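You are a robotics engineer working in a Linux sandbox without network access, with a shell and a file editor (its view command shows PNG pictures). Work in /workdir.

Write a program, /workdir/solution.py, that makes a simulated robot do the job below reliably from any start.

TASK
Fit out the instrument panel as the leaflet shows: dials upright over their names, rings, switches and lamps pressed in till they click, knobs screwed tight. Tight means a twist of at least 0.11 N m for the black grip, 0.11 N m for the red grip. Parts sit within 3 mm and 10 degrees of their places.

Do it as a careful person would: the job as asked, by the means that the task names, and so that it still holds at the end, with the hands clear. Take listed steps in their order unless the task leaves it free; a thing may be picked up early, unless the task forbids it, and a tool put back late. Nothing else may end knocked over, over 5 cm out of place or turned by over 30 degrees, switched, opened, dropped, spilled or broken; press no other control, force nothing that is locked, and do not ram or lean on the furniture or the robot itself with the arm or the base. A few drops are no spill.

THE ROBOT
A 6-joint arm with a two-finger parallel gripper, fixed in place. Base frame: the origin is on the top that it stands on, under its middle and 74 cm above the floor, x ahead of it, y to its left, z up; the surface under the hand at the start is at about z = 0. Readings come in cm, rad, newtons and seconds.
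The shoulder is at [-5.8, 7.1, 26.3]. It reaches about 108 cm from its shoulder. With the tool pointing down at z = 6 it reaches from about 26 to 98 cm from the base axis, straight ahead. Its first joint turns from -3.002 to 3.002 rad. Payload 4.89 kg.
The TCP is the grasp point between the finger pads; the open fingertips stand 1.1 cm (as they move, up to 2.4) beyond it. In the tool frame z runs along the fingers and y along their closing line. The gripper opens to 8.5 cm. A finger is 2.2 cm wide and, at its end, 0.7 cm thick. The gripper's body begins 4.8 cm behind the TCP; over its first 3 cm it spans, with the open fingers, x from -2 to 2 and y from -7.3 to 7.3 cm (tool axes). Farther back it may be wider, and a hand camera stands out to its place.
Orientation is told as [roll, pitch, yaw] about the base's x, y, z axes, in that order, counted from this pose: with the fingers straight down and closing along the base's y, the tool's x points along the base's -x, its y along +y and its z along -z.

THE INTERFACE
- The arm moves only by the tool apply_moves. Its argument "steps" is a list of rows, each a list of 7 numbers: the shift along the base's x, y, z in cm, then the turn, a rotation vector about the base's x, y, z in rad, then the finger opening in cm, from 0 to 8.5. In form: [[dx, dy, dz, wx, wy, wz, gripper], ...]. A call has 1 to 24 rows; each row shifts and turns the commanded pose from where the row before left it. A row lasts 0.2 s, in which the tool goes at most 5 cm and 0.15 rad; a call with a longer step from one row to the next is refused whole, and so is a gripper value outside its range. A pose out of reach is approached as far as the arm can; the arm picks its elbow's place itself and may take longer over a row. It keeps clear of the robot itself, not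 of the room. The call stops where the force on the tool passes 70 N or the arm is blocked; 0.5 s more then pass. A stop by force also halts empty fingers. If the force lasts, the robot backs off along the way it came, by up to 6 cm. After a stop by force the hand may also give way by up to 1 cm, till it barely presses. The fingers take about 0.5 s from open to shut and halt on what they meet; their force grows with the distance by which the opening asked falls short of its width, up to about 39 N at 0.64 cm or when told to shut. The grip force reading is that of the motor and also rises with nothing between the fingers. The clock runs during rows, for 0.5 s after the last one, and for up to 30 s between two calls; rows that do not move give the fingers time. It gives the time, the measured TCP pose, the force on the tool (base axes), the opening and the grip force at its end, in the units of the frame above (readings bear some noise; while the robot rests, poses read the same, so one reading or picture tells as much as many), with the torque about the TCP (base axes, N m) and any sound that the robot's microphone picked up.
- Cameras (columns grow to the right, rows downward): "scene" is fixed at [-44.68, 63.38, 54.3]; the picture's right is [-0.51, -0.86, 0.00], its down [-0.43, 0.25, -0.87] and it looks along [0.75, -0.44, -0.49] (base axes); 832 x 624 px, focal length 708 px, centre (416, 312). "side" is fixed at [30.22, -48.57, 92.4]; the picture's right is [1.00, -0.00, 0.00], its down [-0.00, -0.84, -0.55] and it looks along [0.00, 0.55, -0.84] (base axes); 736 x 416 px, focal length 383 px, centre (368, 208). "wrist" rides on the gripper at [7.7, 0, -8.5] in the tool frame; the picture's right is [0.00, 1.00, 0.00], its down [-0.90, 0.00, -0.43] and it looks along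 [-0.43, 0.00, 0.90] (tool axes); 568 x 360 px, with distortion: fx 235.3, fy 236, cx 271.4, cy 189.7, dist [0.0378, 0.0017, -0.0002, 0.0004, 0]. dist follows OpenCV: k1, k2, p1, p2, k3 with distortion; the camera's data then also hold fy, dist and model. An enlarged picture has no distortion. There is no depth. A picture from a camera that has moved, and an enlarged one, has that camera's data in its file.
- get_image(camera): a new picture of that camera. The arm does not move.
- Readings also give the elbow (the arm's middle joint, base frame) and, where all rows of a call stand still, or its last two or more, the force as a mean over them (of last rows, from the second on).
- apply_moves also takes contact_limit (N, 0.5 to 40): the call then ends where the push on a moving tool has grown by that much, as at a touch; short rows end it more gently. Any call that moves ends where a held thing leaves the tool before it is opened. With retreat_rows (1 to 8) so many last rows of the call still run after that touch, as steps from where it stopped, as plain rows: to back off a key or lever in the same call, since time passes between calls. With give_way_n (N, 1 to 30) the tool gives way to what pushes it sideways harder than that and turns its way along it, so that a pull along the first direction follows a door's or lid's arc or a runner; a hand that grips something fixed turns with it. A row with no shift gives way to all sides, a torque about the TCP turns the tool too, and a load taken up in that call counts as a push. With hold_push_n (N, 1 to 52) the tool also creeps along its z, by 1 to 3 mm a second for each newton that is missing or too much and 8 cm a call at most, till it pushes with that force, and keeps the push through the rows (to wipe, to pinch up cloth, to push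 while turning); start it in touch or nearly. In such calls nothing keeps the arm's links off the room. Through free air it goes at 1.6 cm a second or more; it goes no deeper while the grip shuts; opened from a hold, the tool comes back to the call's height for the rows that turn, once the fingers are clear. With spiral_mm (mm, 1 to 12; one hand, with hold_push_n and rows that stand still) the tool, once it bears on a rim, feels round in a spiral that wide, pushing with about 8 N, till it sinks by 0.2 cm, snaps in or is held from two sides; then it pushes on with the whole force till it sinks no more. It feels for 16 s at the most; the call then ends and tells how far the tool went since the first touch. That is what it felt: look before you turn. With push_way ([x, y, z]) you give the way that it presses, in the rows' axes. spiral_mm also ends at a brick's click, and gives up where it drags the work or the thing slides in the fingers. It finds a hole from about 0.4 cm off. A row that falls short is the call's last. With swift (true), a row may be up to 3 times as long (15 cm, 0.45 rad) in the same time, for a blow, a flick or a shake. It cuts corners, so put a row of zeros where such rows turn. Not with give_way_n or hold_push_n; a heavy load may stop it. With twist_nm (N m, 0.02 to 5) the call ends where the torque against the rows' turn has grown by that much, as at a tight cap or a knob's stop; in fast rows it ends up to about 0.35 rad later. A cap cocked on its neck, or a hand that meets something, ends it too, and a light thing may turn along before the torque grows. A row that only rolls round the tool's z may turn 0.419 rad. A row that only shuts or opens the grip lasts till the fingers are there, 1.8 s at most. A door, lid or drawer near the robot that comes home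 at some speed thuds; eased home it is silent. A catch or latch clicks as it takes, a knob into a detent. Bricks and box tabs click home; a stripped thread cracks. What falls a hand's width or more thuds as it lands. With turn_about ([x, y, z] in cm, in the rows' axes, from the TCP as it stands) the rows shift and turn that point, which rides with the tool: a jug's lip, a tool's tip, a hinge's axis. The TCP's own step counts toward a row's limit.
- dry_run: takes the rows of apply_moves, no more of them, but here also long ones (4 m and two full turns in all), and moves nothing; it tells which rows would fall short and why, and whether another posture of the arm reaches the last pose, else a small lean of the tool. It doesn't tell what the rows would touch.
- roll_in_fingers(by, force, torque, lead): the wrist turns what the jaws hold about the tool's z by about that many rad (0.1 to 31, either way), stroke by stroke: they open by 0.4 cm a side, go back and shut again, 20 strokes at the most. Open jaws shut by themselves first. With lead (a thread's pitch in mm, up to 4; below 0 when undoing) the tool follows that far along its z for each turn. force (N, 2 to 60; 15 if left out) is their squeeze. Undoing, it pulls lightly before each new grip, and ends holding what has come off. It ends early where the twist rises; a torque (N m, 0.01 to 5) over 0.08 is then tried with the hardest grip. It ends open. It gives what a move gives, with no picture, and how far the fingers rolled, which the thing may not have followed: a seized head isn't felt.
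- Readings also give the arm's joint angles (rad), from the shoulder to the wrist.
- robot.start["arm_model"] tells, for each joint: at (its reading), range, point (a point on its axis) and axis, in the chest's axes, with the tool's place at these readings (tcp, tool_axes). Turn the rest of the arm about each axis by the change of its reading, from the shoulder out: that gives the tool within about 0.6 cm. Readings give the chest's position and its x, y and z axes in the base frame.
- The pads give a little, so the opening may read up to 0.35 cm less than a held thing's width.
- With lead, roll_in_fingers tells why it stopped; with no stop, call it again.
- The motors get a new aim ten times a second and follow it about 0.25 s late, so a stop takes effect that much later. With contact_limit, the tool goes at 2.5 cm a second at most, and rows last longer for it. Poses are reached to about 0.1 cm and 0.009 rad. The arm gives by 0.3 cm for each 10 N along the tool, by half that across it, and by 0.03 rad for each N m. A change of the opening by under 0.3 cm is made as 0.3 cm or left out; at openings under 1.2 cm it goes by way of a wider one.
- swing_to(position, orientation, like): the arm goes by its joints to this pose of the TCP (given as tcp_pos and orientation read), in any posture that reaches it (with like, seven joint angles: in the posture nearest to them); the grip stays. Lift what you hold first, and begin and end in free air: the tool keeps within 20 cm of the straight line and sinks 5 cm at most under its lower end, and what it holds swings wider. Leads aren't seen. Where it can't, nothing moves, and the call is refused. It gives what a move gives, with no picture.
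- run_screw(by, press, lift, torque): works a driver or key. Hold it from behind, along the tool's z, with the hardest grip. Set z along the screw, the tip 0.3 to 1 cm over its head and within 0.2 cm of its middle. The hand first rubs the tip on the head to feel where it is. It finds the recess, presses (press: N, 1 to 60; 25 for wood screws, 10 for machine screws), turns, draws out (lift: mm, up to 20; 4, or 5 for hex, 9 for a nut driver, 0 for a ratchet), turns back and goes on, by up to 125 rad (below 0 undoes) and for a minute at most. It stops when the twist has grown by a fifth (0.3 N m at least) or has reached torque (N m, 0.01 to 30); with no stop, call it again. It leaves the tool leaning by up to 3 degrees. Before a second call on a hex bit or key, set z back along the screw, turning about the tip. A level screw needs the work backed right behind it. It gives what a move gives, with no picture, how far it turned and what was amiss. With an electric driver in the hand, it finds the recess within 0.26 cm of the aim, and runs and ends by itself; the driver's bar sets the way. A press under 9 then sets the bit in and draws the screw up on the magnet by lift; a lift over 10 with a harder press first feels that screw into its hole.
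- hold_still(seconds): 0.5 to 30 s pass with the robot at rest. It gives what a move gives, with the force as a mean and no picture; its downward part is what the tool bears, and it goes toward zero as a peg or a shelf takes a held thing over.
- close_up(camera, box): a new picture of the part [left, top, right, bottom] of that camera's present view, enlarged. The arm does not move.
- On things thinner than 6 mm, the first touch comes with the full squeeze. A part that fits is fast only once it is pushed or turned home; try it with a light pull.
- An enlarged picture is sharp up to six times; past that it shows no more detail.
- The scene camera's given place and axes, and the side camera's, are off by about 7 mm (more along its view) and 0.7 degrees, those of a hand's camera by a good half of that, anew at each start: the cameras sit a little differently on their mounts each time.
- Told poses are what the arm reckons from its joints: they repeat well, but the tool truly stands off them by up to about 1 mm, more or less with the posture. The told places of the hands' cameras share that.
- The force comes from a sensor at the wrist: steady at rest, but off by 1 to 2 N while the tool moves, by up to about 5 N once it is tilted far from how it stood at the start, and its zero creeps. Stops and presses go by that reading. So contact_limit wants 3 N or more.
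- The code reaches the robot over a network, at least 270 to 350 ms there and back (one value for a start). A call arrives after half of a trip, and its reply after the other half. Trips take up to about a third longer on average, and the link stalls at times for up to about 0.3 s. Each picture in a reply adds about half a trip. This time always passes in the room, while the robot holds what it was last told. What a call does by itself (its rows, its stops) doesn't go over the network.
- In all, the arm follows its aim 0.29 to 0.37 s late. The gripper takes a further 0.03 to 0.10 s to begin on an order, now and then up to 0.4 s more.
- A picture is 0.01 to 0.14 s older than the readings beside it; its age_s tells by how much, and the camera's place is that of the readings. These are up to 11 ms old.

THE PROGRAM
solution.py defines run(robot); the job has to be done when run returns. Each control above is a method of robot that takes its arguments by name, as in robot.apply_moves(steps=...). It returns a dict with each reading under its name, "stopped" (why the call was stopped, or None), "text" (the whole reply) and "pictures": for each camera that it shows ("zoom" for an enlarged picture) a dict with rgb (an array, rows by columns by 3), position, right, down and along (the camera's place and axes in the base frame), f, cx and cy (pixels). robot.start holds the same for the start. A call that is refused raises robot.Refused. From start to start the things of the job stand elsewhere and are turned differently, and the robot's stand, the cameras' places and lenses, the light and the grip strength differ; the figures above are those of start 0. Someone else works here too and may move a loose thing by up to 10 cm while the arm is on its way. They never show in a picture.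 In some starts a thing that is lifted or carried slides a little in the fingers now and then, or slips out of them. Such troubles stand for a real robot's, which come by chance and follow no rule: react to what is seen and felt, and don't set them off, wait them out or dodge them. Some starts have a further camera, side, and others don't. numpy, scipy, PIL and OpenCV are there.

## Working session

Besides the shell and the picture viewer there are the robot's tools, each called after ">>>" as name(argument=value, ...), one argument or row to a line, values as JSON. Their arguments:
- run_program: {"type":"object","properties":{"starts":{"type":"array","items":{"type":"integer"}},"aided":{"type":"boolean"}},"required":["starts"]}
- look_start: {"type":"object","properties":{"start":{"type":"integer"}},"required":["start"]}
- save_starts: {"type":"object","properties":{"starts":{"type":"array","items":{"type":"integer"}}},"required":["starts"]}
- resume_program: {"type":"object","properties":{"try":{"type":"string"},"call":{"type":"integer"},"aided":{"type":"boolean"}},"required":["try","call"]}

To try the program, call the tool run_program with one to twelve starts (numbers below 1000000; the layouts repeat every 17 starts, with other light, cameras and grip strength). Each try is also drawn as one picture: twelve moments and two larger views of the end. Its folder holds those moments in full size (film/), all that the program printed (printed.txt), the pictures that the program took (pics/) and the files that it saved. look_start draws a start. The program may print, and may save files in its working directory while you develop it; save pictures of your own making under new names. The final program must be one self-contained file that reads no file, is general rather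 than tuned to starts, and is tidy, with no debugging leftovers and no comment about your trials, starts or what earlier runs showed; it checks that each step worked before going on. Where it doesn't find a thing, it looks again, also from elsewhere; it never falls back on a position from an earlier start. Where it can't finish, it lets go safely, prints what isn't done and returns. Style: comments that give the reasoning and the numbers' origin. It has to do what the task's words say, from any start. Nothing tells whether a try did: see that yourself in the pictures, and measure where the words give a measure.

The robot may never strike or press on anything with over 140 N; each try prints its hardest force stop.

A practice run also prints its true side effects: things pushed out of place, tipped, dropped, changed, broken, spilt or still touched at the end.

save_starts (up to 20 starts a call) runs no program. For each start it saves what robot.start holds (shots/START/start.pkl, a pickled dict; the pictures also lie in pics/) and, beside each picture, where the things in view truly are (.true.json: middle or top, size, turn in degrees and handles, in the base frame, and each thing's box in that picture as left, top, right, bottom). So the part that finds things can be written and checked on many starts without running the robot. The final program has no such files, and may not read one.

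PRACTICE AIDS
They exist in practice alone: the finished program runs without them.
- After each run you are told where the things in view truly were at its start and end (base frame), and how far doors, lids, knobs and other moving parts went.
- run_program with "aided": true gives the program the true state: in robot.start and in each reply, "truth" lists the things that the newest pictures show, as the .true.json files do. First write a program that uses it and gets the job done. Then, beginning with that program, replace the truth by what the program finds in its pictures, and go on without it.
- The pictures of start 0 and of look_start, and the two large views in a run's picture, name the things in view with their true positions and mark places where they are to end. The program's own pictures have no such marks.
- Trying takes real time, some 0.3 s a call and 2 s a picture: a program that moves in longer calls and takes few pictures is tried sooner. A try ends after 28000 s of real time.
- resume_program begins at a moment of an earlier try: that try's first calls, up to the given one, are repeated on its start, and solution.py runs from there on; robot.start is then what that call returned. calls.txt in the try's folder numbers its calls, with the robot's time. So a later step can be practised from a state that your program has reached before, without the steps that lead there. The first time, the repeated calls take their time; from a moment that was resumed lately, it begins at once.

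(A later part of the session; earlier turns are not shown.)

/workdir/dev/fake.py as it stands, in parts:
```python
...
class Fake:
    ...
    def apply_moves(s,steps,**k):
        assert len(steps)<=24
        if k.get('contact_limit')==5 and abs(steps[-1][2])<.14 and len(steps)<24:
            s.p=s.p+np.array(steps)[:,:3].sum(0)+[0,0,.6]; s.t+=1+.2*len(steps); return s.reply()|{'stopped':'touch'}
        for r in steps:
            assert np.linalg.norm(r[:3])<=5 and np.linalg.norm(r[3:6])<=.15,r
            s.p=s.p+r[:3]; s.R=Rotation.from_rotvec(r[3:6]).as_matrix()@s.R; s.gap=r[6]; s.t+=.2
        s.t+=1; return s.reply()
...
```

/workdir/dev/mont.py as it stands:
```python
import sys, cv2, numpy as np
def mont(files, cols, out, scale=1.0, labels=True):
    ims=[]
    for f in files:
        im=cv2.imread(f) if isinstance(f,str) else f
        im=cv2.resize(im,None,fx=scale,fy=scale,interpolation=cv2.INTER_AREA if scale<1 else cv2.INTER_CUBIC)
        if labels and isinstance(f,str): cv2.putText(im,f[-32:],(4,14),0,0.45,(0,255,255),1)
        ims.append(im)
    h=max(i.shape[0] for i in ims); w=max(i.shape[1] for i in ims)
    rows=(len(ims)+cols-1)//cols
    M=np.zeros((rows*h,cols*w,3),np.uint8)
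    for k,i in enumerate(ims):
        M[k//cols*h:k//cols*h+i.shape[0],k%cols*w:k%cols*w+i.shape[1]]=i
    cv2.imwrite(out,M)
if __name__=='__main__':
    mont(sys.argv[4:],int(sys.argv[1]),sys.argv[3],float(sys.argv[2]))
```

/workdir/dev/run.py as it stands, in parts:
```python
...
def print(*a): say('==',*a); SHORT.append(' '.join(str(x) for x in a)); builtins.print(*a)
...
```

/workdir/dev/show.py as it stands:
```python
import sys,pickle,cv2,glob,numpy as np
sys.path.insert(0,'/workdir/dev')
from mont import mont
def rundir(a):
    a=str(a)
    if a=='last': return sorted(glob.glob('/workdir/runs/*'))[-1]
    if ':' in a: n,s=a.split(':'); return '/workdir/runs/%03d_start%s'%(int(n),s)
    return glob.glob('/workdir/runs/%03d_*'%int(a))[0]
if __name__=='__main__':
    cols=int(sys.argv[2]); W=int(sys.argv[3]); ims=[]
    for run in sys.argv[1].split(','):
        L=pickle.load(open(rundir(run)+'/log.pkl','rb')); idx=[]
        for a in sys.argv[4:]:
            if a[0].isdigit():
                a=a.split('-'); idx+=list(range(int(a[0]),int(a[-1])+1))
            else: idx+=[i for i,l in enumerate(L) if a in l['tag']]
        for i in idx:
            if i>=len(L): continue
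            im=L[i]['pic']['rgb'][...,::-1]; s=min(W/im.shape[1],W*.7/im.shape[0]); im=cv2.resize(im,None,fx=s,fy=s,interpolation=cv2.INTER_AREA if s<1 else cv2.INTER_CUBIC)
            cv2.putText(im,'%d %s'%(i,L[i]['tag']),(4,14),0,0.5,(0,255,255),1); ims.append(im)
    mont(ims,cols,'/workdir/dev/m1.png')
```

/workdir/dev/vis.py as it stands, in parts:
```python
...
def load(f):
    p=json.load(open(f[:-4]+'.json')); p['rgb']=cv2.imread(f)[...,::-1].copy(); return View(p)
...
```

```bash
cd /workdir; grep -n "black knob" runs/019_start4008/trace.txt | head -2; awk '/^== black knob/{f=1} f' runs/019_start4008/trace.txt | head -90 | cut -c1-175 | sed 's/ T \[[^]]*\]//'
```

```text
528:== black knob 930.5 -1 #506
532:==   seen black knob [ 0.08 -0.02] 0.0 0.73
== black knob 930.5 -1 #506
#509 apply g/follow t 934.7 p [39.15, -33.39, 11.77] o [0.0, 0.002, -2.616] F [0.3, -0.2, -0.5] gap 8.53 0.1 
   [pic 47 look]
   [pic 48 close_look]
==   seen black knob [ 0.08 -0.02] 0.0 0.73
#512 apply g/grip t 938.2 p [39.22, -33.31, 11.78] o [0.0, 0.002, -2.614] F [0.32, -0.51, -0.2] gap 3.92 0.1 
#513 apply g/grip t 939.4 p [39.21, -33.35, 7.27] o [0.0, 0.002, -2.614] F [0.3, 0.0, -0.4] gap 3.92 0.1 
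#514 apply g/grip t 944.7 p [39.25, -33.39, 2.49] o [0.0, 0.002, -2.614] F [0.5, -0.2, 0.0] gap 3.92 0.0 {'contact_limit': 7}
#515 apply g/settle t 946.1 p [39.25, -33.39, 2.5] o [0.002, 0.002, -2.614] F [0.55, -0.29, 0.16] gap 3.92 0.2 
#516 apply g/settle t 947.6 p [39.19, -33.29, 2.51] o [0.002, 0.002, -2.614] F [0.6, -0.4, 0.2] gap 3.92 0.1 
#517 apply g/settle t 949.0 p [39.23, -33.41, 2.48] o [0.0, 0.002, -2.614] F [0.6, -0.1, 0.5] gap 3.92 0.1 
#518 apply g/jaws t 950.8 p [39.23, -33.39, 2.48] o [0.0, 0.002, -2.614] F [0.7, -0.06, 0.68] gap 2.64 43.6 
#519 apply g/grip t 952.7 p [39.19, -33.26, 4.63] o [0.002, 0.002, -2.614] F [0.2, -0.3, -0.7] gap 2.64 43.8 
#520 apply g/back_out t 954.2 p [39.24, -33.24, 11.92] o [0.002, 0.002, -2.614] F [0.35, -0.39, 0.29] gap 0.0 32.7 
    >> stopped in row 4: the held thing left the tool; the commanded pose is now the measured one
#521 apply g/back_out t 955.7 p [39.28, -33.32, 11.91] o [0.0, 0.002, -2.614] F [0.4, -0.1, -1.0] gap 0.0 33.3 
==   !! grip it was lost in lifting
==   !! fit_once it was lost in lifting
==   put away 0.0
#522 apply g/jaws t 957.3 p [39.28, -33.32, 11.91] o [0.002, 0.002, -2.614] F [0.45, -0.38, -0.97] gap 0.0 32.9 
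#524 apply g/follow t 962.1 p [36.96, 11.32, 18.98] o [0.002, 0.0, 1.517] F [0.8, -0.6, -0.1] gap 0.0 32.6 
#525 swing hop/swing t 964.5 p [47.33, 31.39, 29.39] o [-1.262, 0.558, 2.768] F [-1.6, 2.2, 1.0] gap 0.0 33.0 
#526 swing hop/swing t 967.0 p [29.5, 32.62, 29.38] o [1.267, 0.529, 0.246] F [-0.3, 2.9, 0.2] gap 0.0 33.0 
#527 swing hop/swing t 969.4 p [37.0, 11.23, 19.0] o [0.002, -0.003, 1.522] F [0.6, -0.4, 0.0] gap 0.0 33.2 
==   swing True 
#529 apply g/follow t 972.4 p [33.55, 30.01, 22.96] o [0.002, -0.002, 2.356] F [0.9, -0.8, -0.9] gap 8.53 0.0 
   [pic 49 look]
#532 apply g/follow t 978.6 p [33.43, -20.04, 23.0] o [-0.003, -0.003, 0.787] F [0.2, 0.2, -0.4] gap 8.53 0.0 
   [pic 50 look]
#536 apply g/follow t 984.1 p [39.79, -33.32, 11.87] o [0.0, 0.002, 0.002] F [0.4, -0.5, -0.3] gap 8.53 0.0 
   [pic 51 look]
   [pic 52 close_look]
==   seen black knob [0.   0.17] 0.0 0.52
#540 apply g/follow t 988.6 p [33.39, -30.04, 22.96] o [-0.001, 0.002, -0.785] F [0.6, -0.3, -0.8] gap 8.53 0.1 
   [pic 53 look]
#544 apply g/follow t 993.7 p [39.76, -33.39, 11.91] o [0.0, 0.005, -1.045] F [0.5, 0.0, -0.4] gap 8.53 0.0 
   [pic 54 look]
   [pic 55 close_look]
==   seen black knob [-0.12  0.06] 0.0 0.54
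#548 apply g/follow t 997.7 p [33.4, -29.99, 22.97] o [-0.002, 0.002, -0.787] F [0.7, -0.1, -0.8] gap 8.53 0.0 
   [pic 56 look]
#552 apply g/follow t 1004.6 p [39.67, -33.35, 11.92] o [-0.003, 0.002, 1.051] F [0.4, 0.2, -0.3] gap 8.53 0.1 
   [pic 57 look]
   [pic 58 close_look]
==   seen black knob [-0.12  0.35] 0.0 0.50
#556 apply g/follow t 1008.9 p [33.33, -30.04, 22.96] o [0.002, 0.002, 0.784] F [0.9, -0.3, -0.8] gap 8.53 0.0 
   [pic 59 look]
#560 apply g/follow t 1017.6 p [37.91, -32.18, 14.83] o [-0.004, 0.002, -2.452] F [0.5, -0.1, 0.0] gap 8.53 0.0 
#561 apply g/follow t 1020.6 p [39.63, -33.0, 11.84] o [-0.001, -0.002, 2.622] F [0.8, 0.2, 0.0] gap 8.53 0.1 
   [pic 60 look]
   [pic 61 close_look]
==   seen black knob [-0.29  0.12] 0.0 0.50
#565 apply g/follow t 1024.8 p [43.46, -30.04, 22.99] o [0.005, 0.001, -3.138] F [0.5, 0.0, -0.7] gap 8.53 0.0 
   [pic 62 look]
#569 apply g/follow t 1029.5 p [39.31, -33.31, 11.88] o [-0.005, 0.0, 2.622] F [0.7, 0.1, 0.1] gap 8.53 0.0 
   [pic 63 look]
   [pic 64 close_look]
==   seen black knob [0.16 0.25] 0.0 0.50
#573 apply g/follow t 1033.8 p [43.42, -29.98, 23.01] o [-0.002, -0.001, -3.136] F [0.3, -0.3, -0.6] gap 8.53 0.0 
   [pic 65 look]
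#577 apply g/follow t 1038.5 p [39.34, -33.26, 11.84] o [-0.002, 0.002, -2.613] F [1.2, 0.0, -0.2] gap 8.53 0.1 
   [pic 66 look]
   [pic 67 close_look]
==   seen black knob [0.   0.02] 0.0 0.56
#581 apply g/follow t 1042.3 p [43.4, -30.03, 23.0] o [0.0, -0.002, -2.352] F [0.3, 0.2, -0.7] gap 8.53 0.0 
   [pic 68 look]
#585 apply g/follow t 1047.8 p [39.29, -33.37, 11.84] o [0.002, 0.002, -1.566] F [0.5, -0.8, 0.4] gap 8.53 0.0 
   [pic 69 look]
   [pic 70 close_look]
==   seen black knob [ 0.17 -0.02] 0.0 0.51
#589 apply g/follow t 1051.8 p [33.39, -30.04, 22.95] o [0.002, 0.002, -1.568] F [0.7, -0.2, -0.6] gap 8.53 0.1 
   [pic 71 look]
#593 apply g/follow t 1057.8 p [39.62, -33.48, 11.91] o [0.003, -0.004, 0.003] F [0.2, 0.3, -0.1] gap 8.53 0.1 
   [pic 72 look]
   [pic 73 close_look]
==   seen black knob [0.17 0.29] 0.0 0.52
==   !! fit_once it could not be gripped
#597 apply g/follow t 1064.9 p [33.49, 30.13, 23.06] o [0.001, 0.0, 2.361] F [0.6, -0.6, -0.1] gap 8.53 0.1 
   [pic 74 look]
#600 apply g/follow t 1071.1 p [33.52, -20.08, 23.04] o [-0.002, 0.0, 0.789] F [0.5, 0.1, -0.6] gap 8.53 0.0 
   [pic 75 look]
#604 apply g/follow t 1076.4 p [39.77, -33.26, 11.92] o [-0.002, -0.002, 1.052] F [0.7, 0.2, 0.4] gap 8.53 0.1 
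   [pic 76 look]
   [pic 77 close_look]
==   seen black knob [-0.1   0.23] 0.0 0.49
#608 apply g/follow t 1080.7 p [33.49, -30.0, 23.05] o [0.002, -0.004, 0.791] F [1.0, 0.6, -0.4] gap 8.53 0.0 
   [pic 78 look]
#612 apply g/follow t 1087.0 p [39.77, -33.12, 11.9] o [0.0, -0.002, 1.054] F [0.2, 0.4, 0.5] gap 8.53 0.0 
   [pic 79 look]
   [pic 80 close_look]
```

```bash
cd /workdir; python3 dev/show.py 19:4008 3 480 48 52 55 58 61 67; awk '/^== black knob/{f=1} f' runs/019_start4008/trace.txt | tail -n +91 | grep -v "pic \|follow" | head -50 | cut -c1-175 | sed 's/ T \[[^]]*\]//'
```

```text
==   seen black knob [-0.08  0.14] 0.0 0.49
==   seen black knob [0.14 0.04] 0.0 0.52
==   seen black knob [-0.12  0.08] 0.0 0.53
==   seen black knob [-0.43  0.12] 0.0 0.57
#639 apply g/grip t 1124.4 p [39.38, -33.25, 11.99] o [0.002, -0.002, -2.607] F [0.67, -0.27, -0.01] gap 3.92 0.1 
#640 apply g/grip t 1125.7 p [39.35, -33.23, 7.48] o [0.002, -0.003, -2.607] F [0.4, -0.6, 0.0] gap 3.92 0.1 
#641 apply g/grip t 1130.9 p [39.39, -33.32, 2.65] o [0.002, -0.002, -2.607] F [0.9, -0.1, 0.6] gap 3.92 0.0 {'contact_limit': 7}
#642 apply g/settle t 1132.3 p [39.39, -33.31, 2.65] o [0.002, -0.002, -2.607] F [0.81, -0.33, 0.58] gap 3.92 0.0 
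#643 apply g/settle t 1133.7 p [39.35, -33.22, 2.64] o [0.002, -0.002, -2.607] F [0.4, -0.5, 0.2] gap 3.92 0.0 
#644 apply g/settle t 1135.2 p [39.45, -33.17, 2.63] o [0.002, -0.002, -2.607] F [0.7, -0.7, 0.3] gap 3.92 0.1 
#645 apply g/jaws t 1137.0 p [39.45, -33.17, 2.62] o [0.002, -0.002, -2.607] F [0.32, -0.72, 0.29] gap 2.6 43.3 
#646 apply g/grip t 1138.9 p [39.36, -33.26, 4.68] o [0.002, -0.002, -2.607] F [0.5, 0.0, -0.4] gap 2.6 43.8 
#647 apply g/back_out t 1140.7 p [39.36, -33.28, 11.97] o [0.002, -0.002, -2.607] F [0.51, 0.18, -0.3] gap 2.6 44.0 
#651 apply g/settle t 1148.4 p [27.92, 20.48, 11.12] o [-0.002, 0.002, 0.005] F [0.42, -0.05, -0.09] gap 2.6 43.6 
#652 apply g/settle t 1149.9 p [28.02, 20.54, 11.13] o [-0.002, 0.002, 0.005] F [0.5, -0.7, -0.1] gap 2.6 44.6 
#653 apply g/settle t 1151.3 p [27.94, 20.49, 11.11] o [-0.002, 0.002, 0.005] F [0.1, -0.1, -0.5] gap 2.6 44.1 
#654 apply g/touch_down t 1155.2 p [27.93, 20.45, 9.5] o [-0.002, 0.002, 0.005] F [0.6, -0.5, 0.6] gap 2.6 43.6 {'contact_limit': 5}
    >> stopped in row 15: the force on the tool changed by as much as was asked
==   spiral from z 9.50
#655 apply g/insert t 1172.9 p [28.0, 21.05, 9.0] o [-0.002, -0.005, 0.006] F [0.64, -0.55, 7.86] gap 2.52 43.8 {'hold_push_n': 10, 'spiral_mm': 5, 'push
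    >> the tool went since the first touch: [0.05, 0.61, -0.49]
#656 apply g/ease t 1174.3 p [27.99, 21.05, 9.0] o [0.0, -0.005, 0.006] F [2.6, 0.4, 4.6] gap 2.52 43.8 
==   in 0.08 [0.02 0.57]  
#657 roll_ roll/g t 1194.1 p [28.22, 20.76, 9.02] o [-0.009, 0.006, 0.876] F [1.29, -0.41, 0.68] gap 0.56 44.3 {'by': 24, 'force': 15, 'torque': 0.22, 'l
    >> fingers rolled: 2.269
    >> strokes: 2
    >> stopped: the grip shut on nothing
==   rolled (2.269, 'stopped: the grip shut on nothing') 9.02
#658 roll_ roll/g t 1232.5 p [28.04, 20.5, 8.99] o [0.007, -0.002, 0.592] F [0.2, -0.06, 0.09] gap 1.2 0.2 {'by': -31, 'force': 15, 'torque': 0.3, 'lead': 
    >> fingers rolled: -2.199
    >> strokes: 5
    >> stopped: it turns too hard, or the strokes slip, at about 0.26 N m
==   rolled (2.199, 'stopped: it turns too hard, or the strokes slip, at about 0.26 N m') 8.99
#659 apply g/jaws t 1234.3 p [28.04, 20.5, 8.99] o [0.009, -0.002, 0.592] F [0.13, -0.01, 0.08] gap 3.52 0.1 
#660 apply g/rise t 1235.8 p [27.99, 20.49, 12.14] o [-0.002, -0.002, 0.592] F [0.7, -0.4, -0.6] gap 3.52 0.1 
==   !! fit_once it did not get tight
==   search 1 False 2
==   !! fit_once it was not found
==   !! fit it was not found
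== Stopped at the black knob: it was not found.
== Not fitted: black knob, red knob, starter key.
```

View /workdir/dev/m1.png

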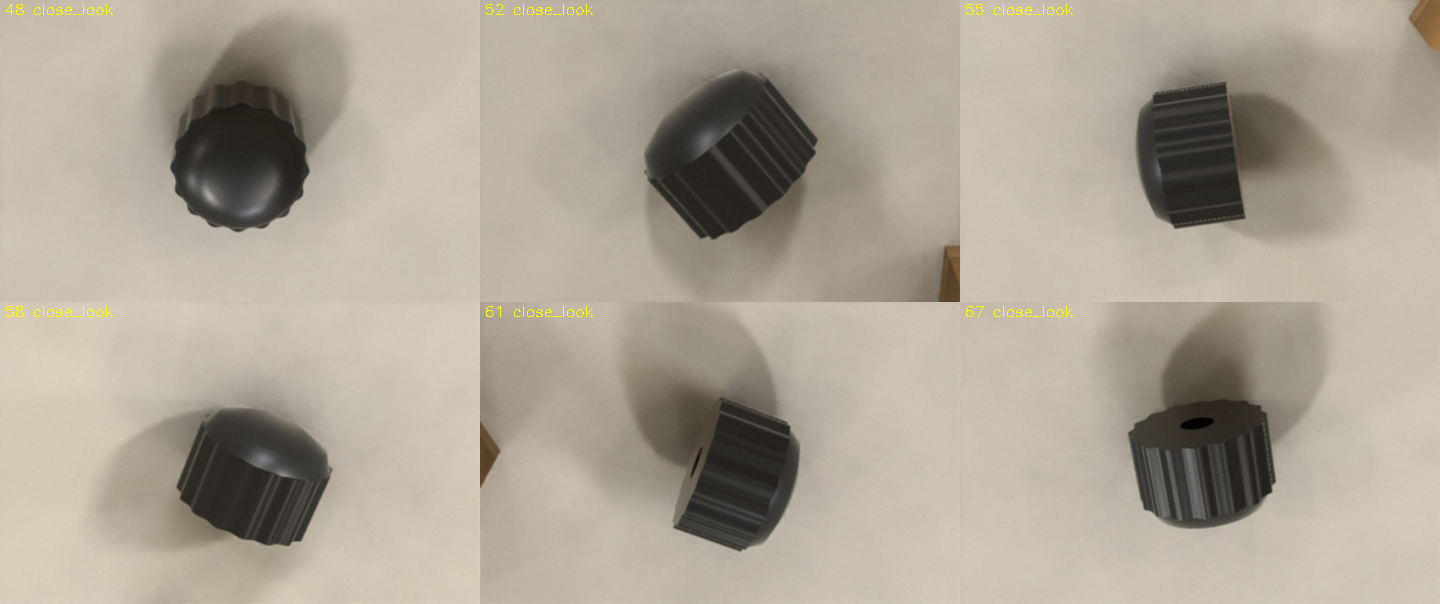

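```bash
cd /workdir; ls dev; ls runs | cut -c1-3 | uniq -c | tr '\n' ' '; ls -d runs/*res* 2>/dev/null | head; sed -n 465,476p runs/019_start4010/calls.txt | cut -c1-200; cat dev/exp7.py | head -50; awk '/^== red lens/{f=1} /^== green lens/{f=0} f' runs/019_start4010/trace.txt | cut -c1-190
```

```text
base.py
cal1.pkl
devlog.py
exp1.py
exp2.py
exp3.py
exp4.py
exp5.py
exp6.py
exp7.py
fake.py
held.py
kin.py
lay.py
lens.py
m1.png
m2.png
m3.png
mont.py
odd.sh
prod.py
ringdata.py
run.py
show.py
slides.py
stress.py
summ.py
t1.py
t10.py
t11.py
t12.py
t13.py
t14.py
t15.py
t16.py
t17.py
t18.py
t19.py
t2.py
t20.py
t3.py
t4.py
t5.py
t6.py
t7.py
t8.py
t9.py
vis.py
      1 002       1 003       1 004       1 005       1 006       1 007       1 008       1 009       1 010       3 011       5 012       3 013       8 014       1 015       1 016      12 017       3 018      12 019 465 808.9 s apply_moves
466 809.4 s dry_run
467 809.7 s dry_run
468 811.2 s apply_moves
469 812.5 s apply_moves
470 813.9 s apply_moves
471 815.2 s apply_moves
472 818.1 s apply_moves
473 819.5 s apply_moves
474 820.9 s apply_moves
475 821.5 s dry_run
476 821.8 s dry_run

import random
def exp(robot):
    F=Fitter(robot); B=F.bench; arm=F.arm
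    B.find_panel(); B.search([n for n,_ in steps()])
    rnd=random.Random(int(B.panel.origin[0]*1000))
    # undo test
    name='black knob'; seat=B.panel.to_base(STUDS['black']); way=F.bring(name,seat); F.insert(way)
    F.roll(9,.22); note(arm.reading['text'].split('\n')[-4:],arm.width)
    F.roll(-20,.3); note([l for l in arm.reading['text'].split('\n') if l.startswith(('stop','fingers','strokes'))],arm.width,arm.p[2]-way.pose.p[2])
    F.rise(way.back[-1].p[2]+1); note('after rise',arm.width,arm.reading['gripper_force']); arm.look()
    if F.holds(F.held): F.put_away()
    else: F.let_go(OPEN)
    plan=[(n,s) for n,s in steps() if n not in ('altitude gauge','engine gauge')]; plan=plan[:6]+plan[8:]
    for name,seat in plan:
        seat=B.panel.to_base(seat); note(name); F.tried=[]
        try:
            F.pick(name,seat)
            ways=[w for w in F.ways_to_seat(F.held,F.taken.pose,seat) if w.posture==arm.posture]
            route=F.mover.route_to(min(ways,key=lambda w:w.cost).back[-1]) if ways else None
            if route:
                rows=arm.rows_through(route); k=rnd.randrange(max(1,len(rows)-3))
                rows=rows[:k]+[r[:6]+[F.arm.width+.8] for r in rows[k:k+2]]
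                if len(rows)>20: arm.rows(rows[:-12]); rows=rows[-12:]
                arm.rows(rows)
            F.let_go(arm.width+.8); at=arm.p
            arm.go(arm.pose.at(arm.p[2]+5),gap=OPEN); arm.look()
            T=[t for t in LAST[0].get('truth') or [] if t['name'].split()[-1] in (name.split()[-1],'grip')]
            t=min(T,key=lambda t:np.linalg.norm(np.array(t['centre'][:2])-at[:2])) if T else None
            note('  DROP at panel xy',B.panel.from_base(at).round(1),'->',t and (t['name'],B.panel.from_base(t['centre']).round(1),t['centre'][2],'tilt',t['tilt'],'yaw',t['yaw'],t['foot_top_z']),'thud' in arm.heard); arm.heard=''
            B.parts=[p for p in B.parts if np.linalg.norm(p.xy-at[:2])>3 or p.name!=name]
        except Trouble as e:
            note('  !!',e)
            if F.held: F.let_go(OPEN)
    B.go_over_panel((0,0),25,0); arm.look()
_run=exp
== red lens 757.1 -1 #438
#440 apply g/follow t 763.5 p [26.04, 24.63, 18.04] o [0.004, -0.003, 2.503] F [-0.9, 0.4, 0.3] T [-0.08, -0.14, 0.02] gap 1.28 0.0 
#441 apply g/follow t 765.2 p [25.57, 26.52, 18.95] o [0.003, -0.002, 2.114] F [-1.1, 0.1, 0.3] T [-0.03, -0.17, 0.01] gap 1.28 0.1 
#442 swing hop/swing t 767.5 p [22.82, 49.13, 29.44] o [-1.258, 0.565, -2.918] F [-3.9, -0.1, 4.6] T [-0.6, -0.07, -0.42] gap 1.28 0.0 
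#443 swing hop/swing t 769.8 p [7.31, 40.26, 29.35] o [1.264, 0.524, 0.838] F [-4.4, 2.0, 3.8] T [-0.33, -0.54, -0.11] gap 1.28 0.1 
#444 swing hop/swing t 772.1 p [25.42, 26.7, 18.98] o [0.003, -0.002, 2.11] F [-1.3, 0.9, 0.5] T [-0.17, -0.21, 0.03] gap 1.28 0.1 
==   swing True 
#447 apply g/follow t 777.1 p [63.72, -2.19, 13.42] o [0.0, 0.004, -0.004] F [-1.7, 0.3, -0.3] T [-0.05, -0.25, 0.04] gap 8.51 0.0 
   [pic 42 look]
   [pic 43 close_look]
==   seen red lens [-0.1  0. ] 0.0 0.80
#450 apply g/grip t 780.7 p [63.6, -2.2, 13.41] o [0.0, 0.004, -0.004] F [-0.81, 0.69, 0.18] T [-0.12, -0.1, 0.03] gap 3.04 0.1 
#451 apply g/grip t 782.1 p [63.57, -2.18, 7.5] o [0.0, 0.004, -0.004] F [-0.9, 0.1, 0.2] T [-0.03, -0.14, 0.03] gap 3.04 0.1 
#452 apply g/grip t 785.4 p [63.61, -2.17, 4.82] o [0.0, 0.004, -0.004] F [-1.3, 0.0, 0.6] T [-0.04, -0.21, 0.03] gap 3.04 0.0 {'contact_limit': 7}
#453 apply g/settle t 786.7 p [63.61, -2.18, 4.83] o [0.0, 0.004, -0.004] F [-1.22, 0.0, 0.67] T [-0.04, -0.22, 0.03] gap 3.04 0.0 
#454 apply g/settle t 788.1 p [63.59, -2.09, 4.82] o [0.0, 0.004, -0.004] F [-1.2, 0.3, 0.5] T [-0.07, -0.2, 0.01] gap 3.04 0.0 
#455 apply g/settle t 789.4 p [63.61, -2.18, 4.83] o [0.0, 0.004, -0.004] F [-1.1, 0.5, 0.6] T [-0.11, -0.17, 0.01] gap 3.04 0.1 
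#456 apply g/jaws t 791.3 p [63.61, -2.18, 4.85] o [0.0, 0.004, -0.004] F [-0.94, 0.63, 0.76] T [-0.13, -0.13, 0.02] gap 1.67 43.6 
#457 apply g/grip t 793.0 p [63.61, -2.18, 6.86] o [0.0, 0.004, -0.004] F [-1.1, 0.2, -0.1] T [-0.05, -0.18, 0.0] gap 1.67 43.5 
#458 apply g/back_out t 794.7 p [63.61, -2.15, 13.41] o [0.0, 0.004, -0.004] F [-1.31, 0.19, 0.04] T [-0.05, -0.19, 0.01] gap 1.67 43.8 
#461 apply g/follow t 799.1 p [27.61, 19.76, 9.54] o [0.002, 0.002, 1.309] F [-1.0, 0.1, -0.2] T [-0.05, -0.17, 0.01] gap 1.67 43.8 
#462 apply g/settle t 800.5 p [27.62, 19.75, 9.54] o [0.002, 0.002, 1.309] F [-1.24, 0.07, 0.1] T [-0.03, -0.2, 0.02] gap 1.67 44.1 
#463 apply g/touch_down t 805.8 p [27.63, 19.76, 6.88] o [0.002, 0.002, 1.309] F [-1.4, 0.2, 0.2] T [-0.04, -0.23, 0.01] gap 1.67 44.3 {'contact_limit': 5}
    >> stopped in row 23: the force on the tool changed by as much as was asked
==   in 0.13 [-0.02 -0.01]  
#464 apply g/jaws t 807.5 p [27.64, 19.76, 6.87] o [0.002, 0.002, 1.309] F [-1.29, 0.02, 0.13] T [0.0, -0.24, 0.01] gap 2.68 0.0 
#465 apply g/rise t 808.9 p [27.6, 19.71, 10.5] o [-0.003, -0.002, 1.309] F [-1.3, 0.2, -0.1] T [-0.05, -0.22, 0.0] gap 2.68 0.0 
#468 apply g/follow t 811.2 p [27.57, 19.74, 11.54] o [-0.003, -0.002, 1.309] F [-1.2, 0.6, 0.0] T [-0.11, -0.17, 0.05] gap 0.0 34.4 
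#469 apply g/settle t 812.5 p [27.58, 19.74, 9.25] o [-0.002, -0.002, 1.309] F [-0.9, 0.1, 0.4] T [-0.03, -0.15, 0.05] gap 0.0 35.2 
#470 apply g/settle t 813.9 p [27.59, 19.74, 9.26] o [-0.002, -0.002, 1.309] F [-0.6, 0.0, 0.8] T [-0.01, -0.11, 0.05] gap 0.0 35.0 
#471 apply g/settle t 815.2 p [27.65, 19.86, 9.25] o [-0.003, -0.002, 1.309] F [-0.7, 0.1, 0.2] T [-0.05, -0.13, 0.03] gap 0.0 35.5 
#472 apply g/touch_down t 818.1 p [27.67, 19.86, 8.29] o [-0.002, -0.002, 1.309] F [-0.7, 0.1, 0.3] T [-0.04, -0.14, 0.02] gap 0.0 35.8 {'contact_limit': 5}
    >> stopped in row 10: the force on the tool changed by as much as was asked
#473 apply g/press t 819.5 p [27.72, 19.9, 8.25] o [0.0, 0.0, 1.309] F [-3.29, -0.6, 13.62] T [0.08, -0.03, 0.02] gap 0.0 35.6 {'hold_push_n': 24}
    >> heard: snap
    >> stopped in row 3: the force on the tool passed its limit at 148 N (the readings are from after the stop); the commanded pose is now the measured one
#474 apply g/rise t 820.9 p [27.73, 19.89, 11.49] o [-0.002, -0.002, 1.309] F [-0.7, 0.1, -0.4] T [-0.03, -0.16, 0.02] gap 0.0 35.8 
==   pressed 24
```

```bash
cd /workdir; grep -h "check" runs/019_start4006/short.txt runs/019_start4012/short.txt runs/019_start4014/short.txt runs/019_start4007/short.txt; awk '/^== bezel ring/{f++} f==1' runs/019_start4006/trace.txt | cut -c1-190; python3 - <<'E'
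import pickle
for s,name in ((4006,'fuel gauge'),(4012,'speed gauge'),(4014,'horizon gauge'),(4007,'altitude gauge')):
    L=pickle.load(open(f'/workdir/runs/019_start{s}/log.pkl','rb'))
    print(s,[(i,t['yaw'],t['centre'][2]) for i,l in enumerate(L) for t in (l['truth'] or []) if t['name']==name and t['centre'][2]>3][:9])
E
```

```text
  check fuel gauge [0.05 0.09] -0.2 0.98
  check speed gauge [0.05 0.05] 0.1 0.96
  check horizon gauge [0. 0.] 0.1 0.98
  check altitude gauge [ 0.05 -0.05] 0.1 0.96
  check engine gauge [0.05 0.05] -0.3 0.98
  check starter key [-0.08 -0.08] 0.0 0.99
  check fuel gauge [0.   0.05] -0.1 0.97
  check speed gauge [-0.05  0.  ] -4.5 0.95
  check horizon gauge [ 0.09 -0.05] 0.1 0.98
  check altitude gauge [0.05 0.  ] -0.1 0.94
  check engine gauge [0.05 0.  ] -0.5 0.94
  check starter key [0. 0.] 0.0 0.99
  check fuel gauge [-0.09  0.05] -0.5 0.97
  check speed gauge [ 0.05 -0.05] 0.6 0.97
  check horizon gauge [0.09 0.  ] -3.0 0.98
  check altitude gauge [ 0.05 -0.05] 2.2 0.90
  check engine gauge [ 0.05 -0.05] -0.4 0.94
  check starter key [-0.04 -0.08] 0.0 0.99
  check fuel gauge [0.   0.05] -0.5 0.95
  check speed gauge [0.05 0.05] 30.8 0.43
  check speed gauge [0.   0.05] 0.2 0.98
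  check horizon gauge [ 0.   -0.05] -0.2 0.99
  check altitude gauge [ 0.   -0.09] 3.5 0.96
  check engine gauge [ 0.   -0.09] 0.7 0.98
  check starter key [ 0.04 -0.06] 0.0 0.98
== bezel ring 295.4 1 #173
#176 apply g/follow t 299.4 p [45.22, 33.42, 11.56] o [0.002, 0.005, 0.007] F [-0.3, -0.2, -0.7] T [0.02, -0.06, 0.0] gap 8.51 0.1 
   [pic 29 look]
   [pic 30 close_look]
==   seen bezel ring [-0.08  0.09] 0.0 0.40
#179 apply g/grip t 302.6 p [45.19, 33.53, 11.57] o [0.002, 0.005, 0.007] F [0.22, -0.29, -0.71] T [0.05, 0.03, -0.01] gap 6.85 0.1 
#180 apply g/grip t 304.1 p [45.13, 33.51, 6.97] o [0.002, 0.002, 0.007] F [0.4, -0.6, -0.4] T [0.08, 0.04, 0.02] gap 6.85 0.0 
#181 apply g/grip t 309.1 p [45.12, 33.54, 2.22] o [0.002, 0.0, 0.007] F [0.2, -0.7, -0.2] T [0.09, 0.03, 0.02] gap 6.85 0.0 {'contact_limit': 7}
#182 apply g/settle t 310.5 p [45.11, 33.54, 2.22] o [0.002, 0.0, 0.007] F [0.31, -0.49, -0.35] T [0.03, 0.06, 0.01] gap 6.85 0.0 
#183 apply g/settle t 311.9 p [45.11, 33.54, 2.22] o [0.002, 0.0, 0.007] F [0.4, -0.3, -0.2] T [0.02, 0.04, 0.01] gap 6.85 0.1 
#184 apply g/settle t 313.3 p [45.17, 33.47, 2.21] o [0.002, 0.0, 0.007] F [-0.1, -0.4, -0.5] T [0.04, -0.03, 0.02] gap 6.85 0.1 
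#185 apply g/jaws t 315.1 p [45.17, 33.48, 2.22] o [0.002, 0.0, 0.007] F [-0.15, -0.55, -0.18] T [0.03, -0.02, 0.01] gap 5.52 36.6 
#186 apply g/jaws t 316.7 p [45.17, 33.48, 2.22] o [0.002, 0.0, 0.007] F [-0.14, -0.52, -0.2] T [0.09, -0.05, 0.01] gap 5.52 36.1 
#187 apply g/grip t 318.5 p [45.17, 33.48, 4.25] o [0.002, 0.0, 0.007] F [0.3, -0.6, -1.2] T [0.06, 0.03, 0.01] gap 5.52 36.1 
#188 apply g/back_out t 320.3 p [45.11, 33.45, 11.53] o [0.002, 0.0, 0.007] F [-0.24, -0.64, -0.87] T [0.02, 0.01, -0.01] gap 5.52 35.9 
#191 apply g/follow t 324.0 p [33.69, 63.58, 9.08] o [0.002, 0.0, 0.007] F [0.0, -0.7, -0.2] T [0.09, -0.02, 0.0] gap 5.52 36.1 
#192 apply g/settle t 325.4 p [33.68, 63.59, 9.09] o [0.002, 0.0, 0.007] F [0.12, -0.63, -0.43] T [0.06, 0.01, 0.0] gap 5.52 36.2 
#193 apply g/settle t 326.8 p [33.79, 63.6, 9.07] o [0.002, 0.0, 0.007] F [-0.2, -0.9, -0.7] T [0.12, -0.04, 0.01] gap 5.52 36.8 
#194 apply g/settle t 328.2 p [33.79, 63.6, 9.07] o [0.002, 0.0, 0.007] F [0.1, -0.8, -0.6] T [0.11, 0.01, 0.0] gap 5.52 36.8 
#195 apply g/touch_down t 332.4 p [33.72, 63.62, 7.33] o [0.002, 0.0, 0.007] F [0.1, -0.7, -0.5] T [0.07, 0.01, 0.03] gap 5.57 36.1 {'contact_limit': 5}
    >> stopped in row 17: the force on the tool changed by as much as was asked
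==   spiral from z 7.33
#196 apply g/insert t 350.6 p [33.85, 63.72, 6.22] o [-0.023, 0.017, 0.0] F [0.31, -0.11, 6.75] T [0.06, 0.05, -0.01] gap 5.57 36.4 {'hold_push_n': 10, 'spiral_mm': 5, 'push_way': [0, 0, -1]
    >> the tool went since the first touch: [0.07, 0.06, -0.13]
#197 apply g/ease t 352.0 p [33.83, 63.75, 6.22] o [-0.023, 0.017, 0.0] F [-1.2, -2.2, 6.1] T [0.06, 0.03, -0.01] gap 5.57 37.0 
==   in -0.00 [0.09 0.13]  
#198 apply g/ease t 353.4 p [33.83, 63.76, 6.23] o [-0.023, 0.017, 0.0] F [-1.0, -1.8, 4.0] T [0.07, 0.02, -0.01] gap 5.57 36.6 
#199 apply g/jaws t 355.7 p [33.82, 63.75, 6.23] o [-0.023, 0.017, 0.0] F [-0.09, -0.37, -0.8] T [0.03, 0.01, 0.0] gap 6.43 0.0 
#200 apply g/rise t 357.1 p [33.83, 63.73, 10.3] o [-0.003, 0.014, 0.0] F [0.3, -0.4, -1.3] T [0.05, 0.03, -0.02] gap 6.43 0.1 
#203 apply g/follow t 359.4 p [33.72, 63.71, 11.23] o [0.002, 0.002, 0.002] F [0.2, -0.7, -1.4] T [0.1, 0.04, -0.02] gap 4.24 0.1 
#204 apply g/settle t 360.8 p [33.72, 63.67, 8.94] o [0.004, 0.002, 0.002] F [0.3, -0.5, -0.1] T [0.07, 0.02, 0.03] gap 4.24 0.1 
#205 apply g/touch_down t 364.2 p [33.75, 63.68, 7.88] o [0.002, 0.002, 0.002] F [0.4, -0.9, 0.8] T [0.12, 0.05, 0.03] gap 4.24 0.1 {'contact_limit': 5}
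    >> stopped in row 13: the force on the tool changed by as much as was asked
#206 apply g/press t 366.4 p [33.73, 63.75, 7.78] o [0.002, 0.0, 0.002] F [-2.81, -4.34, 18.91] T [-0.12, 0.15, 0.02] gap 3.97 5.4 {'hold_push_n': 24}
    >> heard: snap
#207 apply g/rise t 367.5 p [33.71, 63.71, 10.55] o [0.0, 0.002, 0.002] F [0.2, -0.9, -1.1] T [0.14, 0.0, -0.01] gap 4.19 0.1 
    >> stopped in row 2: the held thing left the tool; the commanded pose is now the measured one
#208 apply g/rise t 368.9 p [33.7, 63.69, 11.24] o [0.0, 0.002, 0.002] F [0.2, -0.7, -1.4] T [0.12, 0.0, -0.02] gap 4.24 0.1 
==   pressed 24
4006 [(12, -89.0, 3.5), (13, -89.0, 3.5), (14, -89.0, 3.5), (15, -89.0, 3.5), (16, -89.0, 3.5), (17, -89.0, 3.5), (18, -89.0, 3.5), (19, -89.0, 3.5), (20, -89.0, 3.5)]
4012 [(16, -49.0, 3.5), (17, -49.0, 3.5), (18, -49.0, 3.5), (19, -49.0, 3.5), (20, -49.0, 3.5), (21, -49.0, 3.5), (22, -49.0, 3.5), (23, -49.0, 3.5), (24, -49.0, 3.5)]
4014 [(19, -48.0, 3.5), (20, -48.0, 3.5), (21, -48.0, 3.5), (22, -48.0, 3.5), (23, -48.0, 3.5), (24, -48.0, 3.5), (25, -48.0, 3.5), (26, -48.0, 3.5), (27, -48.0, 3.5)]
4007 [(23, -41.0, 3.5), (24, -41.0, 3.5), (26, -41.0, 3.5), (27, -41.0, 3.5), (29, -41.0, 3.5), (30, -41.0, 3.5), (43, -42.0, 3.5), (44, -42.0, 3.5), (45, -42.0, 3.5)]
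```

```bash
cd /workdir; cat > solution.py <<'E'
def show(r):
    std=('time_s','tcp_pos','orientation','contact_force','ft_torque','finger_gap','gripper_force','joint','elbow','chest','mean force')
    print(r['time_s'],r['tcp_pos'],r['contact_force'],r['finger_gap'],[l[:90] for l in r['text'].split('\n') if not l.startswith(std)])
def run(robot):
    for i in range(12):
        r=robot.apply_moves(steps=[[0,0,-0.1,0,0,0,0]]); show(r)
        if 'snap' in r['text']: break
    show(robot.apply_moves(steps=[[0,0,3,0,0,0,0]]))
E
```

```text
(no output)
```

>>> resume_program(
  try="019_start4010",
  call=472,
)

```text
start 4010: the program ran to its end; ended at 822 s after 2 calls; force stops 0; side effects: none; picture: runs/020_start4010/film.png
truly, at the start (base frame, cm): fuel gauge middle [23.7, 36.5, 1.7], turned -29.0 degrees; speed gauge middle [0.2, 20.2, 1.7], turned -108.0 degrees; horizon gauge middle [11.7, 33.3, 1.7], turned -13.0 degrees; altitude gauge middle [-6.1, 27.7, 1.7], turned -2.0 degrees; engine gauge middle [-0.2, 38.7, 1.7], turned -35.0 degrees; starter key middle [60.5, 1.1, 2.6], turned -45.0 degrees; bezel ring middle [33.8, -12.9, 0.8], turned -50.0 degrees; bezel ring middle [45.3, -16.1, 0.8], turned -53.0 degrees; bezel ring middle [56.3, -18.1, 0.8], turned -64.0 degrees; bezel ring middle [47.6, -1.1, 0.8], turned -52.0 degrees; bezel ring middle [53.6, -8.5, 0.8], turned -37.0 degrees; toggle middle [12.0, 49.5, 2.6], turned -45.0 degrees; toggle middle [15.2, 46.3, 2.6], turned -45.0 degrees; toggle middle [18.4, 43.1, 2.6], turned -45.0 degrees; red lens middle [63.6, -2.1, 2.4], turned -45.0 degrees; green lens middle [57.3, 4.2, 2.4], turned -45.0 degrees
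truly, at the end (base frame, cm): fuel gauge middle [21.1, 26.4, 3.5], turned -45.0 degrees; speed gauge middle [29.5, 26.4, 3.5], turned -45.0 degrees; horizon gauge middle [35.8, 21.7, 3.5], turned -45.0 degrees; altitude gauge middle [40.5, 15.4, 3.5], turned -44.0 degrees; engine gauge middle [40.6, 7.0, 3.5], turned -45.0 degrees; starter key middle [60.5, 1.1, 2.6], turned -45.0 degrees; bezel ring middle [40.6, 7.1, 4.8], turned 24.0 degrees; bezel ring middle [40.5, 15.3, 4.8], turned 22.0 degrees; bezel ring middle [35.9, 21.7, 4.8], turned 26.0 degrees; bezel ring middle [21.2, 26.4, 4.8], turned -37.0 degrees; bezel ring middle [29.5, 26.4, 4.8], turned 23.0 degrees; toggle middle [24.0, 16.3, 4.5], turned -45.0 degrees; toggle middle [30.4, 9.9, 4.5], turned -45.0 degrees; toggle middle [27.2, 13.1, 4.5], turned -45.0 degrees; red lens middle [27.6, 19.8, 4.3], turned 23.0 degrees; green lens middle [57.3, 4.2, 2.4], turned -45.0 degrees
820.1 [27.72, 19.89, 8.24] [-1.0, 1.0, 16.2] 0.0 ['heard: snap']
822.1 [27.69, 19.86, 11.13] [-0.9, 0.0, 0.2] 0.0 []
```

```bash
cd /workdir; cat > solution.py <<'E'
def show(r,t=''):
    std=('time_s','tcp_pos','orientation','contact_force','ft_torque','finger_gap','gripper_force','joint','elbow','chest','mean force')
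    print(t,r['time_s'],r['tcp_pos'],r['contact_force'],r.get('mean force'),r['finger_gap'],[l[:90] for l in r['text'].split('\n') if not l.startswith(std)])
def run(robot):
    show(robot.start,'start')
    show(robot.apply_moves(steps=[[0,0,0,0,0,0,0]]*2),'still')
    for i in range(9):
        r=robot.apply_moves(steps=[[0,0,-0.04,0,0,0,0]]+[[0]*7]*2); show(r)
    for i in range(3):
        r=robot.apply_moves(steps=[[0,0,-0.2,0,0,0,0]]+[[0]*7]*2); show(r)
    show(robot.apply_moves(steps=[[0,0,3,0,0,0,0]]))
E
```

```text
(no output)
```

>>> resume_program(
  try="019_start4010",
  call=472,
)

```text
start 4010: the program ran to its end; ended at 841 s after 14 calls; force stops 2, the hardest at 70 N; side effects: none; picture: runs/021_start4010/film.png
truly, at the start (base frame, cm): fuel gauge middle [23.7, 36.5, 1.7], turned -29.0 degrees; speed gauge middle [0.2, 20.2, 1.7], turned -108.0 degrees; horizon gauge middle [11.7, 33.3, 1.7], turned -13.0 degrees; altitude gauge middle [-6.1, 27.7, 1.7], turned -2.0 degrees; engine gauge middle [-0.2, 38.7, 1.7], turned -35.0 degrees; starter key middle [60.5, 1.1, 2.6], turned -45.0 degrees; bezel ring middle [33.8, -12.9, 0.8], turned -50.0 degrees; bezel ring middle [45.3, -16.1, 0.8], turned -53.0 degrees; bezel ring middle [56.3, -18.1, 0.8], turned -64.0 degrees; bezel ring middle [47.6, -1.1, 0.8], turned -52.0 degrees; bezel ring middle [53.6, -8.5, 0.8], turned -37.0 degrees; toggle middle [12.0, 49.5, 2.6], turned -45.0 degrees; toggle middle [15.2, 46.3, 2.6], turned -45.0 degrees; toggle middle [18.4, 43.1, 2.6], turned -45.0 degrees; red lens middle [63.6, -2.1, 2.4], turned -45.0 degrees; green lens middle [57.3, 4.2, 2.4], turned -45.0 degrees
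truly, at the end (base frame, cm): fuel gauge middle [21.1, 26.4, 3.5], turned -45.0 degrees; speed gauge middle [29.5, 26.4, 3.5], turned -45.0 degrees; horizon gauge middle [35.8, 21.7, 3.5], turned -45.0 degrees; altitude gauge middle [40.5, 15.4, 3.5], turned -44.0 degrees; engine gauge middle [40.6, 7.0, 3.5], turned -45.0 degrees; starter key middle [60.5, 1.1, 2.6], turned -45.0 degrees; bezel ring middle [40.6, 7.1, 4.8], turned 24.0 degrees; bezel ring middle [40.5, 15.3, 4.8], turned 22.0 degrees; bezel ring middle [35.9, 21.7, 4.8], turned 26.0 degrees; bezel ring middle [21.2, 26.4, 4.8], turned -37.0 degrees; bezel ring middle [29.5, 26.4, 4.8], turned 23.0 degrees; toggle middle [24.0, 16.3, 4.5], turned -45.0 degrees; toggle middle [30.4, 9.9, 4.5], turned -45.0 degrees; toggle middle [27.2, 13.1, 4.5], turned -45.0 degrees; red lens middle [27.6, 19.8, 4.3], turned 24.0 degrees; green lens middle [57.3, 4.2, 2.4], turned -45.0 degrees
start 818.1 [27.68, 19.87, 8.3] [-0.7, 0.1, 0.3] None 0.0 ['stopped in row 10: the force on the tool changed by as much as was asked; the commanded po']
still 819.5 [27.68, 19.87, 8.3] [-0.8, -0.1, 0.1] [-0.93, -0.13, 0.19] 0.0 []
 821.9 [27.71, 19.89, 8.25] [-4.6, -0.7, 22.4] [-1.14, 0.07, 4.43] 0.0 []
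 823.4 [27.66, 19.85, 8.22] [-1.5, 0.5, 0.6] [-1.18, 0.26, 3.11] 0.0 ['heard: snap']
 824.9 [27.65, 19.85, 8.22] [-1.8, -0.2, 0.9] [-1.45, 0.3, 4.74] 0.0 []
 826.7 [27.71, 19.88, 8.18] [-5.0, -0.6, 14.4] [-2.05, 0.23, 8.65] 0.0 ['stops so far: 1, the hardest at 70 N', 'stopped in row 3: the force on the tool passed its limit at 70 N (the readings are from af']
 829.0 [27.71, 19.87, 8.19] [-0.7, 0.7, 0.0] [-0.91, 0.42, 1.06] 0.0 ['stops so far: 1, the hardest at 70 N']
 830.6 [27.71, 19.88, 8.19] [-0.7, 1.0, 0.2] [-0.65, 0.6, -0.04] 0.0 ['stops so far: 1, the hardest at 70 N']
 832.1 [27.71, 19.88, 8.19] [-0.8, 0.5, 0.0] [-0.65, 0.6, -0.01] 0.0 ['stops so far: 1, the hardest at 70 N']
 833.8 [27.71, 19.88, 8.17] [-2.6, -0.6, 6.9] [-1.37, 0.15, 4.36] 0.0 ['stops so far: 1, the hardest at 70 N']
 835.5 [27.72, 19.88, 8.15] [-2.8, 0.0, 14.9] [-1.57, 0.0, 5.95] 0.0 ['stops so far: 1, the hardest at 70 N']
 836.7 [27.73, 19.89, 8.16] [3.4, 1.5, 0.8] None 0.0 ['stops so far: 2, the hardest at 70 N', 'stopped in row 2: the force on the tool passed its limit at 70 N (the readings are from af']
 838.2 [27.74, 19.89, 8.16] [-0.8, 0.3, 5.2] [-2.32, -0.13, 7.61] 0.0 ['stops so far: 2, the hardest at 70 N']
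 839.8 [27.75, 19.89, 8.15] [-3.7, -1.1, 16.0] [-3.54, -1.06, 14.74] 0.0 ['stops so far: 2, the hardest at 70 N']
 840.9 [27.67, 19.88, 10.72] [-1.2, -0.1, 0.5] None 0.0 ['stops so far: 2, the hardest at 70 N']
```

```bash
cd /workdir; cat > dev/exp8.py <<'E'
import numpy as np
def run(robot):
    S={'p':np.array(robot.start['tcp_pos']),'h':robot.start['orientation'][2]}
    C=S['p'][:2]+np.array([-0.03,-0.05]); top=S['p'][2]
    def mv(p,h,gap,step=3.0,**k):
        d=np.array(p)-S['p']; n=int(max(1,np.ceil(np.linalg.norm(d)/step),np.ceil(abs(h-S['h'])/.14)))
        r=robot.apply_moves(steps=[[*(d/n),0,0,(h-S['h'])/n,gap]]*n+[[0]*6+[gap]]*(0 if k else 3),**k)
        S['p']=np.array(r['tcp_pos']) if r['stopped'] else np.array(p,float); S['h']=h; return r
    def trial(dx,dy,gap,h):
        xy=C+dx*np.array([np.cos(h),np.sin(h)])+dy*np.array([-np.sin(h),np.cos(h)])
        for _ in range(2):
            r=mv([*S['p'][:2],top+2.5],S['h'],S.get('g',0))
            if not r['stopped']: break
        S['g']=gap; r=mv([*xy,top+1],h,gap); S['p']=np.array(r['tcp_pos']); mv([*xy,top+.7],h,gap)
        r=mv([*xy,top-1.2],h,gap,step=.13,contact_limit=5); out=['z%.2f'%r['tcp_pos'][2]]
        for d in (.1,.1,.2,.3,.3,.3):
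            r=mv(S['p']-[0,0,d],h,gap,step=.13); m=r.get('mean force')
            out.append('STOP' if r['stopped'] else '%.0f/%.0f'%(r['contact_force'][2],m[2]))
            if 'snap' in r['text']: out.append('s')
        print(dx,dy,gap,round(h,2),' '.join(out),'z',r['tcp_pos'][2],'gap',r['finger_gap'],r['contact_force'][:2])
    h=S['h']
    for a in VARIANTS(h): trial(*a)
    mv([*S['p'][:2],top+3],S['h'],S['g'])
E
(cat dev/exp8.py; echo "VARIANTS=lambda h:[(0,0,0,h),(0,.35,0,h),(0,-.35,0,h),(0,0,.5,h),(0,0,.9,h),(0,0,1.25,h),(0,1.35,2,h),(0,-1.35,2,h),(0.5,0,0,h),(-0.5,0,0,h),(0,0,0,h-.4),(0,0,0,h-.8),(0,0,0,h-1.2),(0,.35,0,h-1.2),(0,0,.9,h-1.2),(0,0,0,h)]") > solution.py
```

```text
(no output)
```

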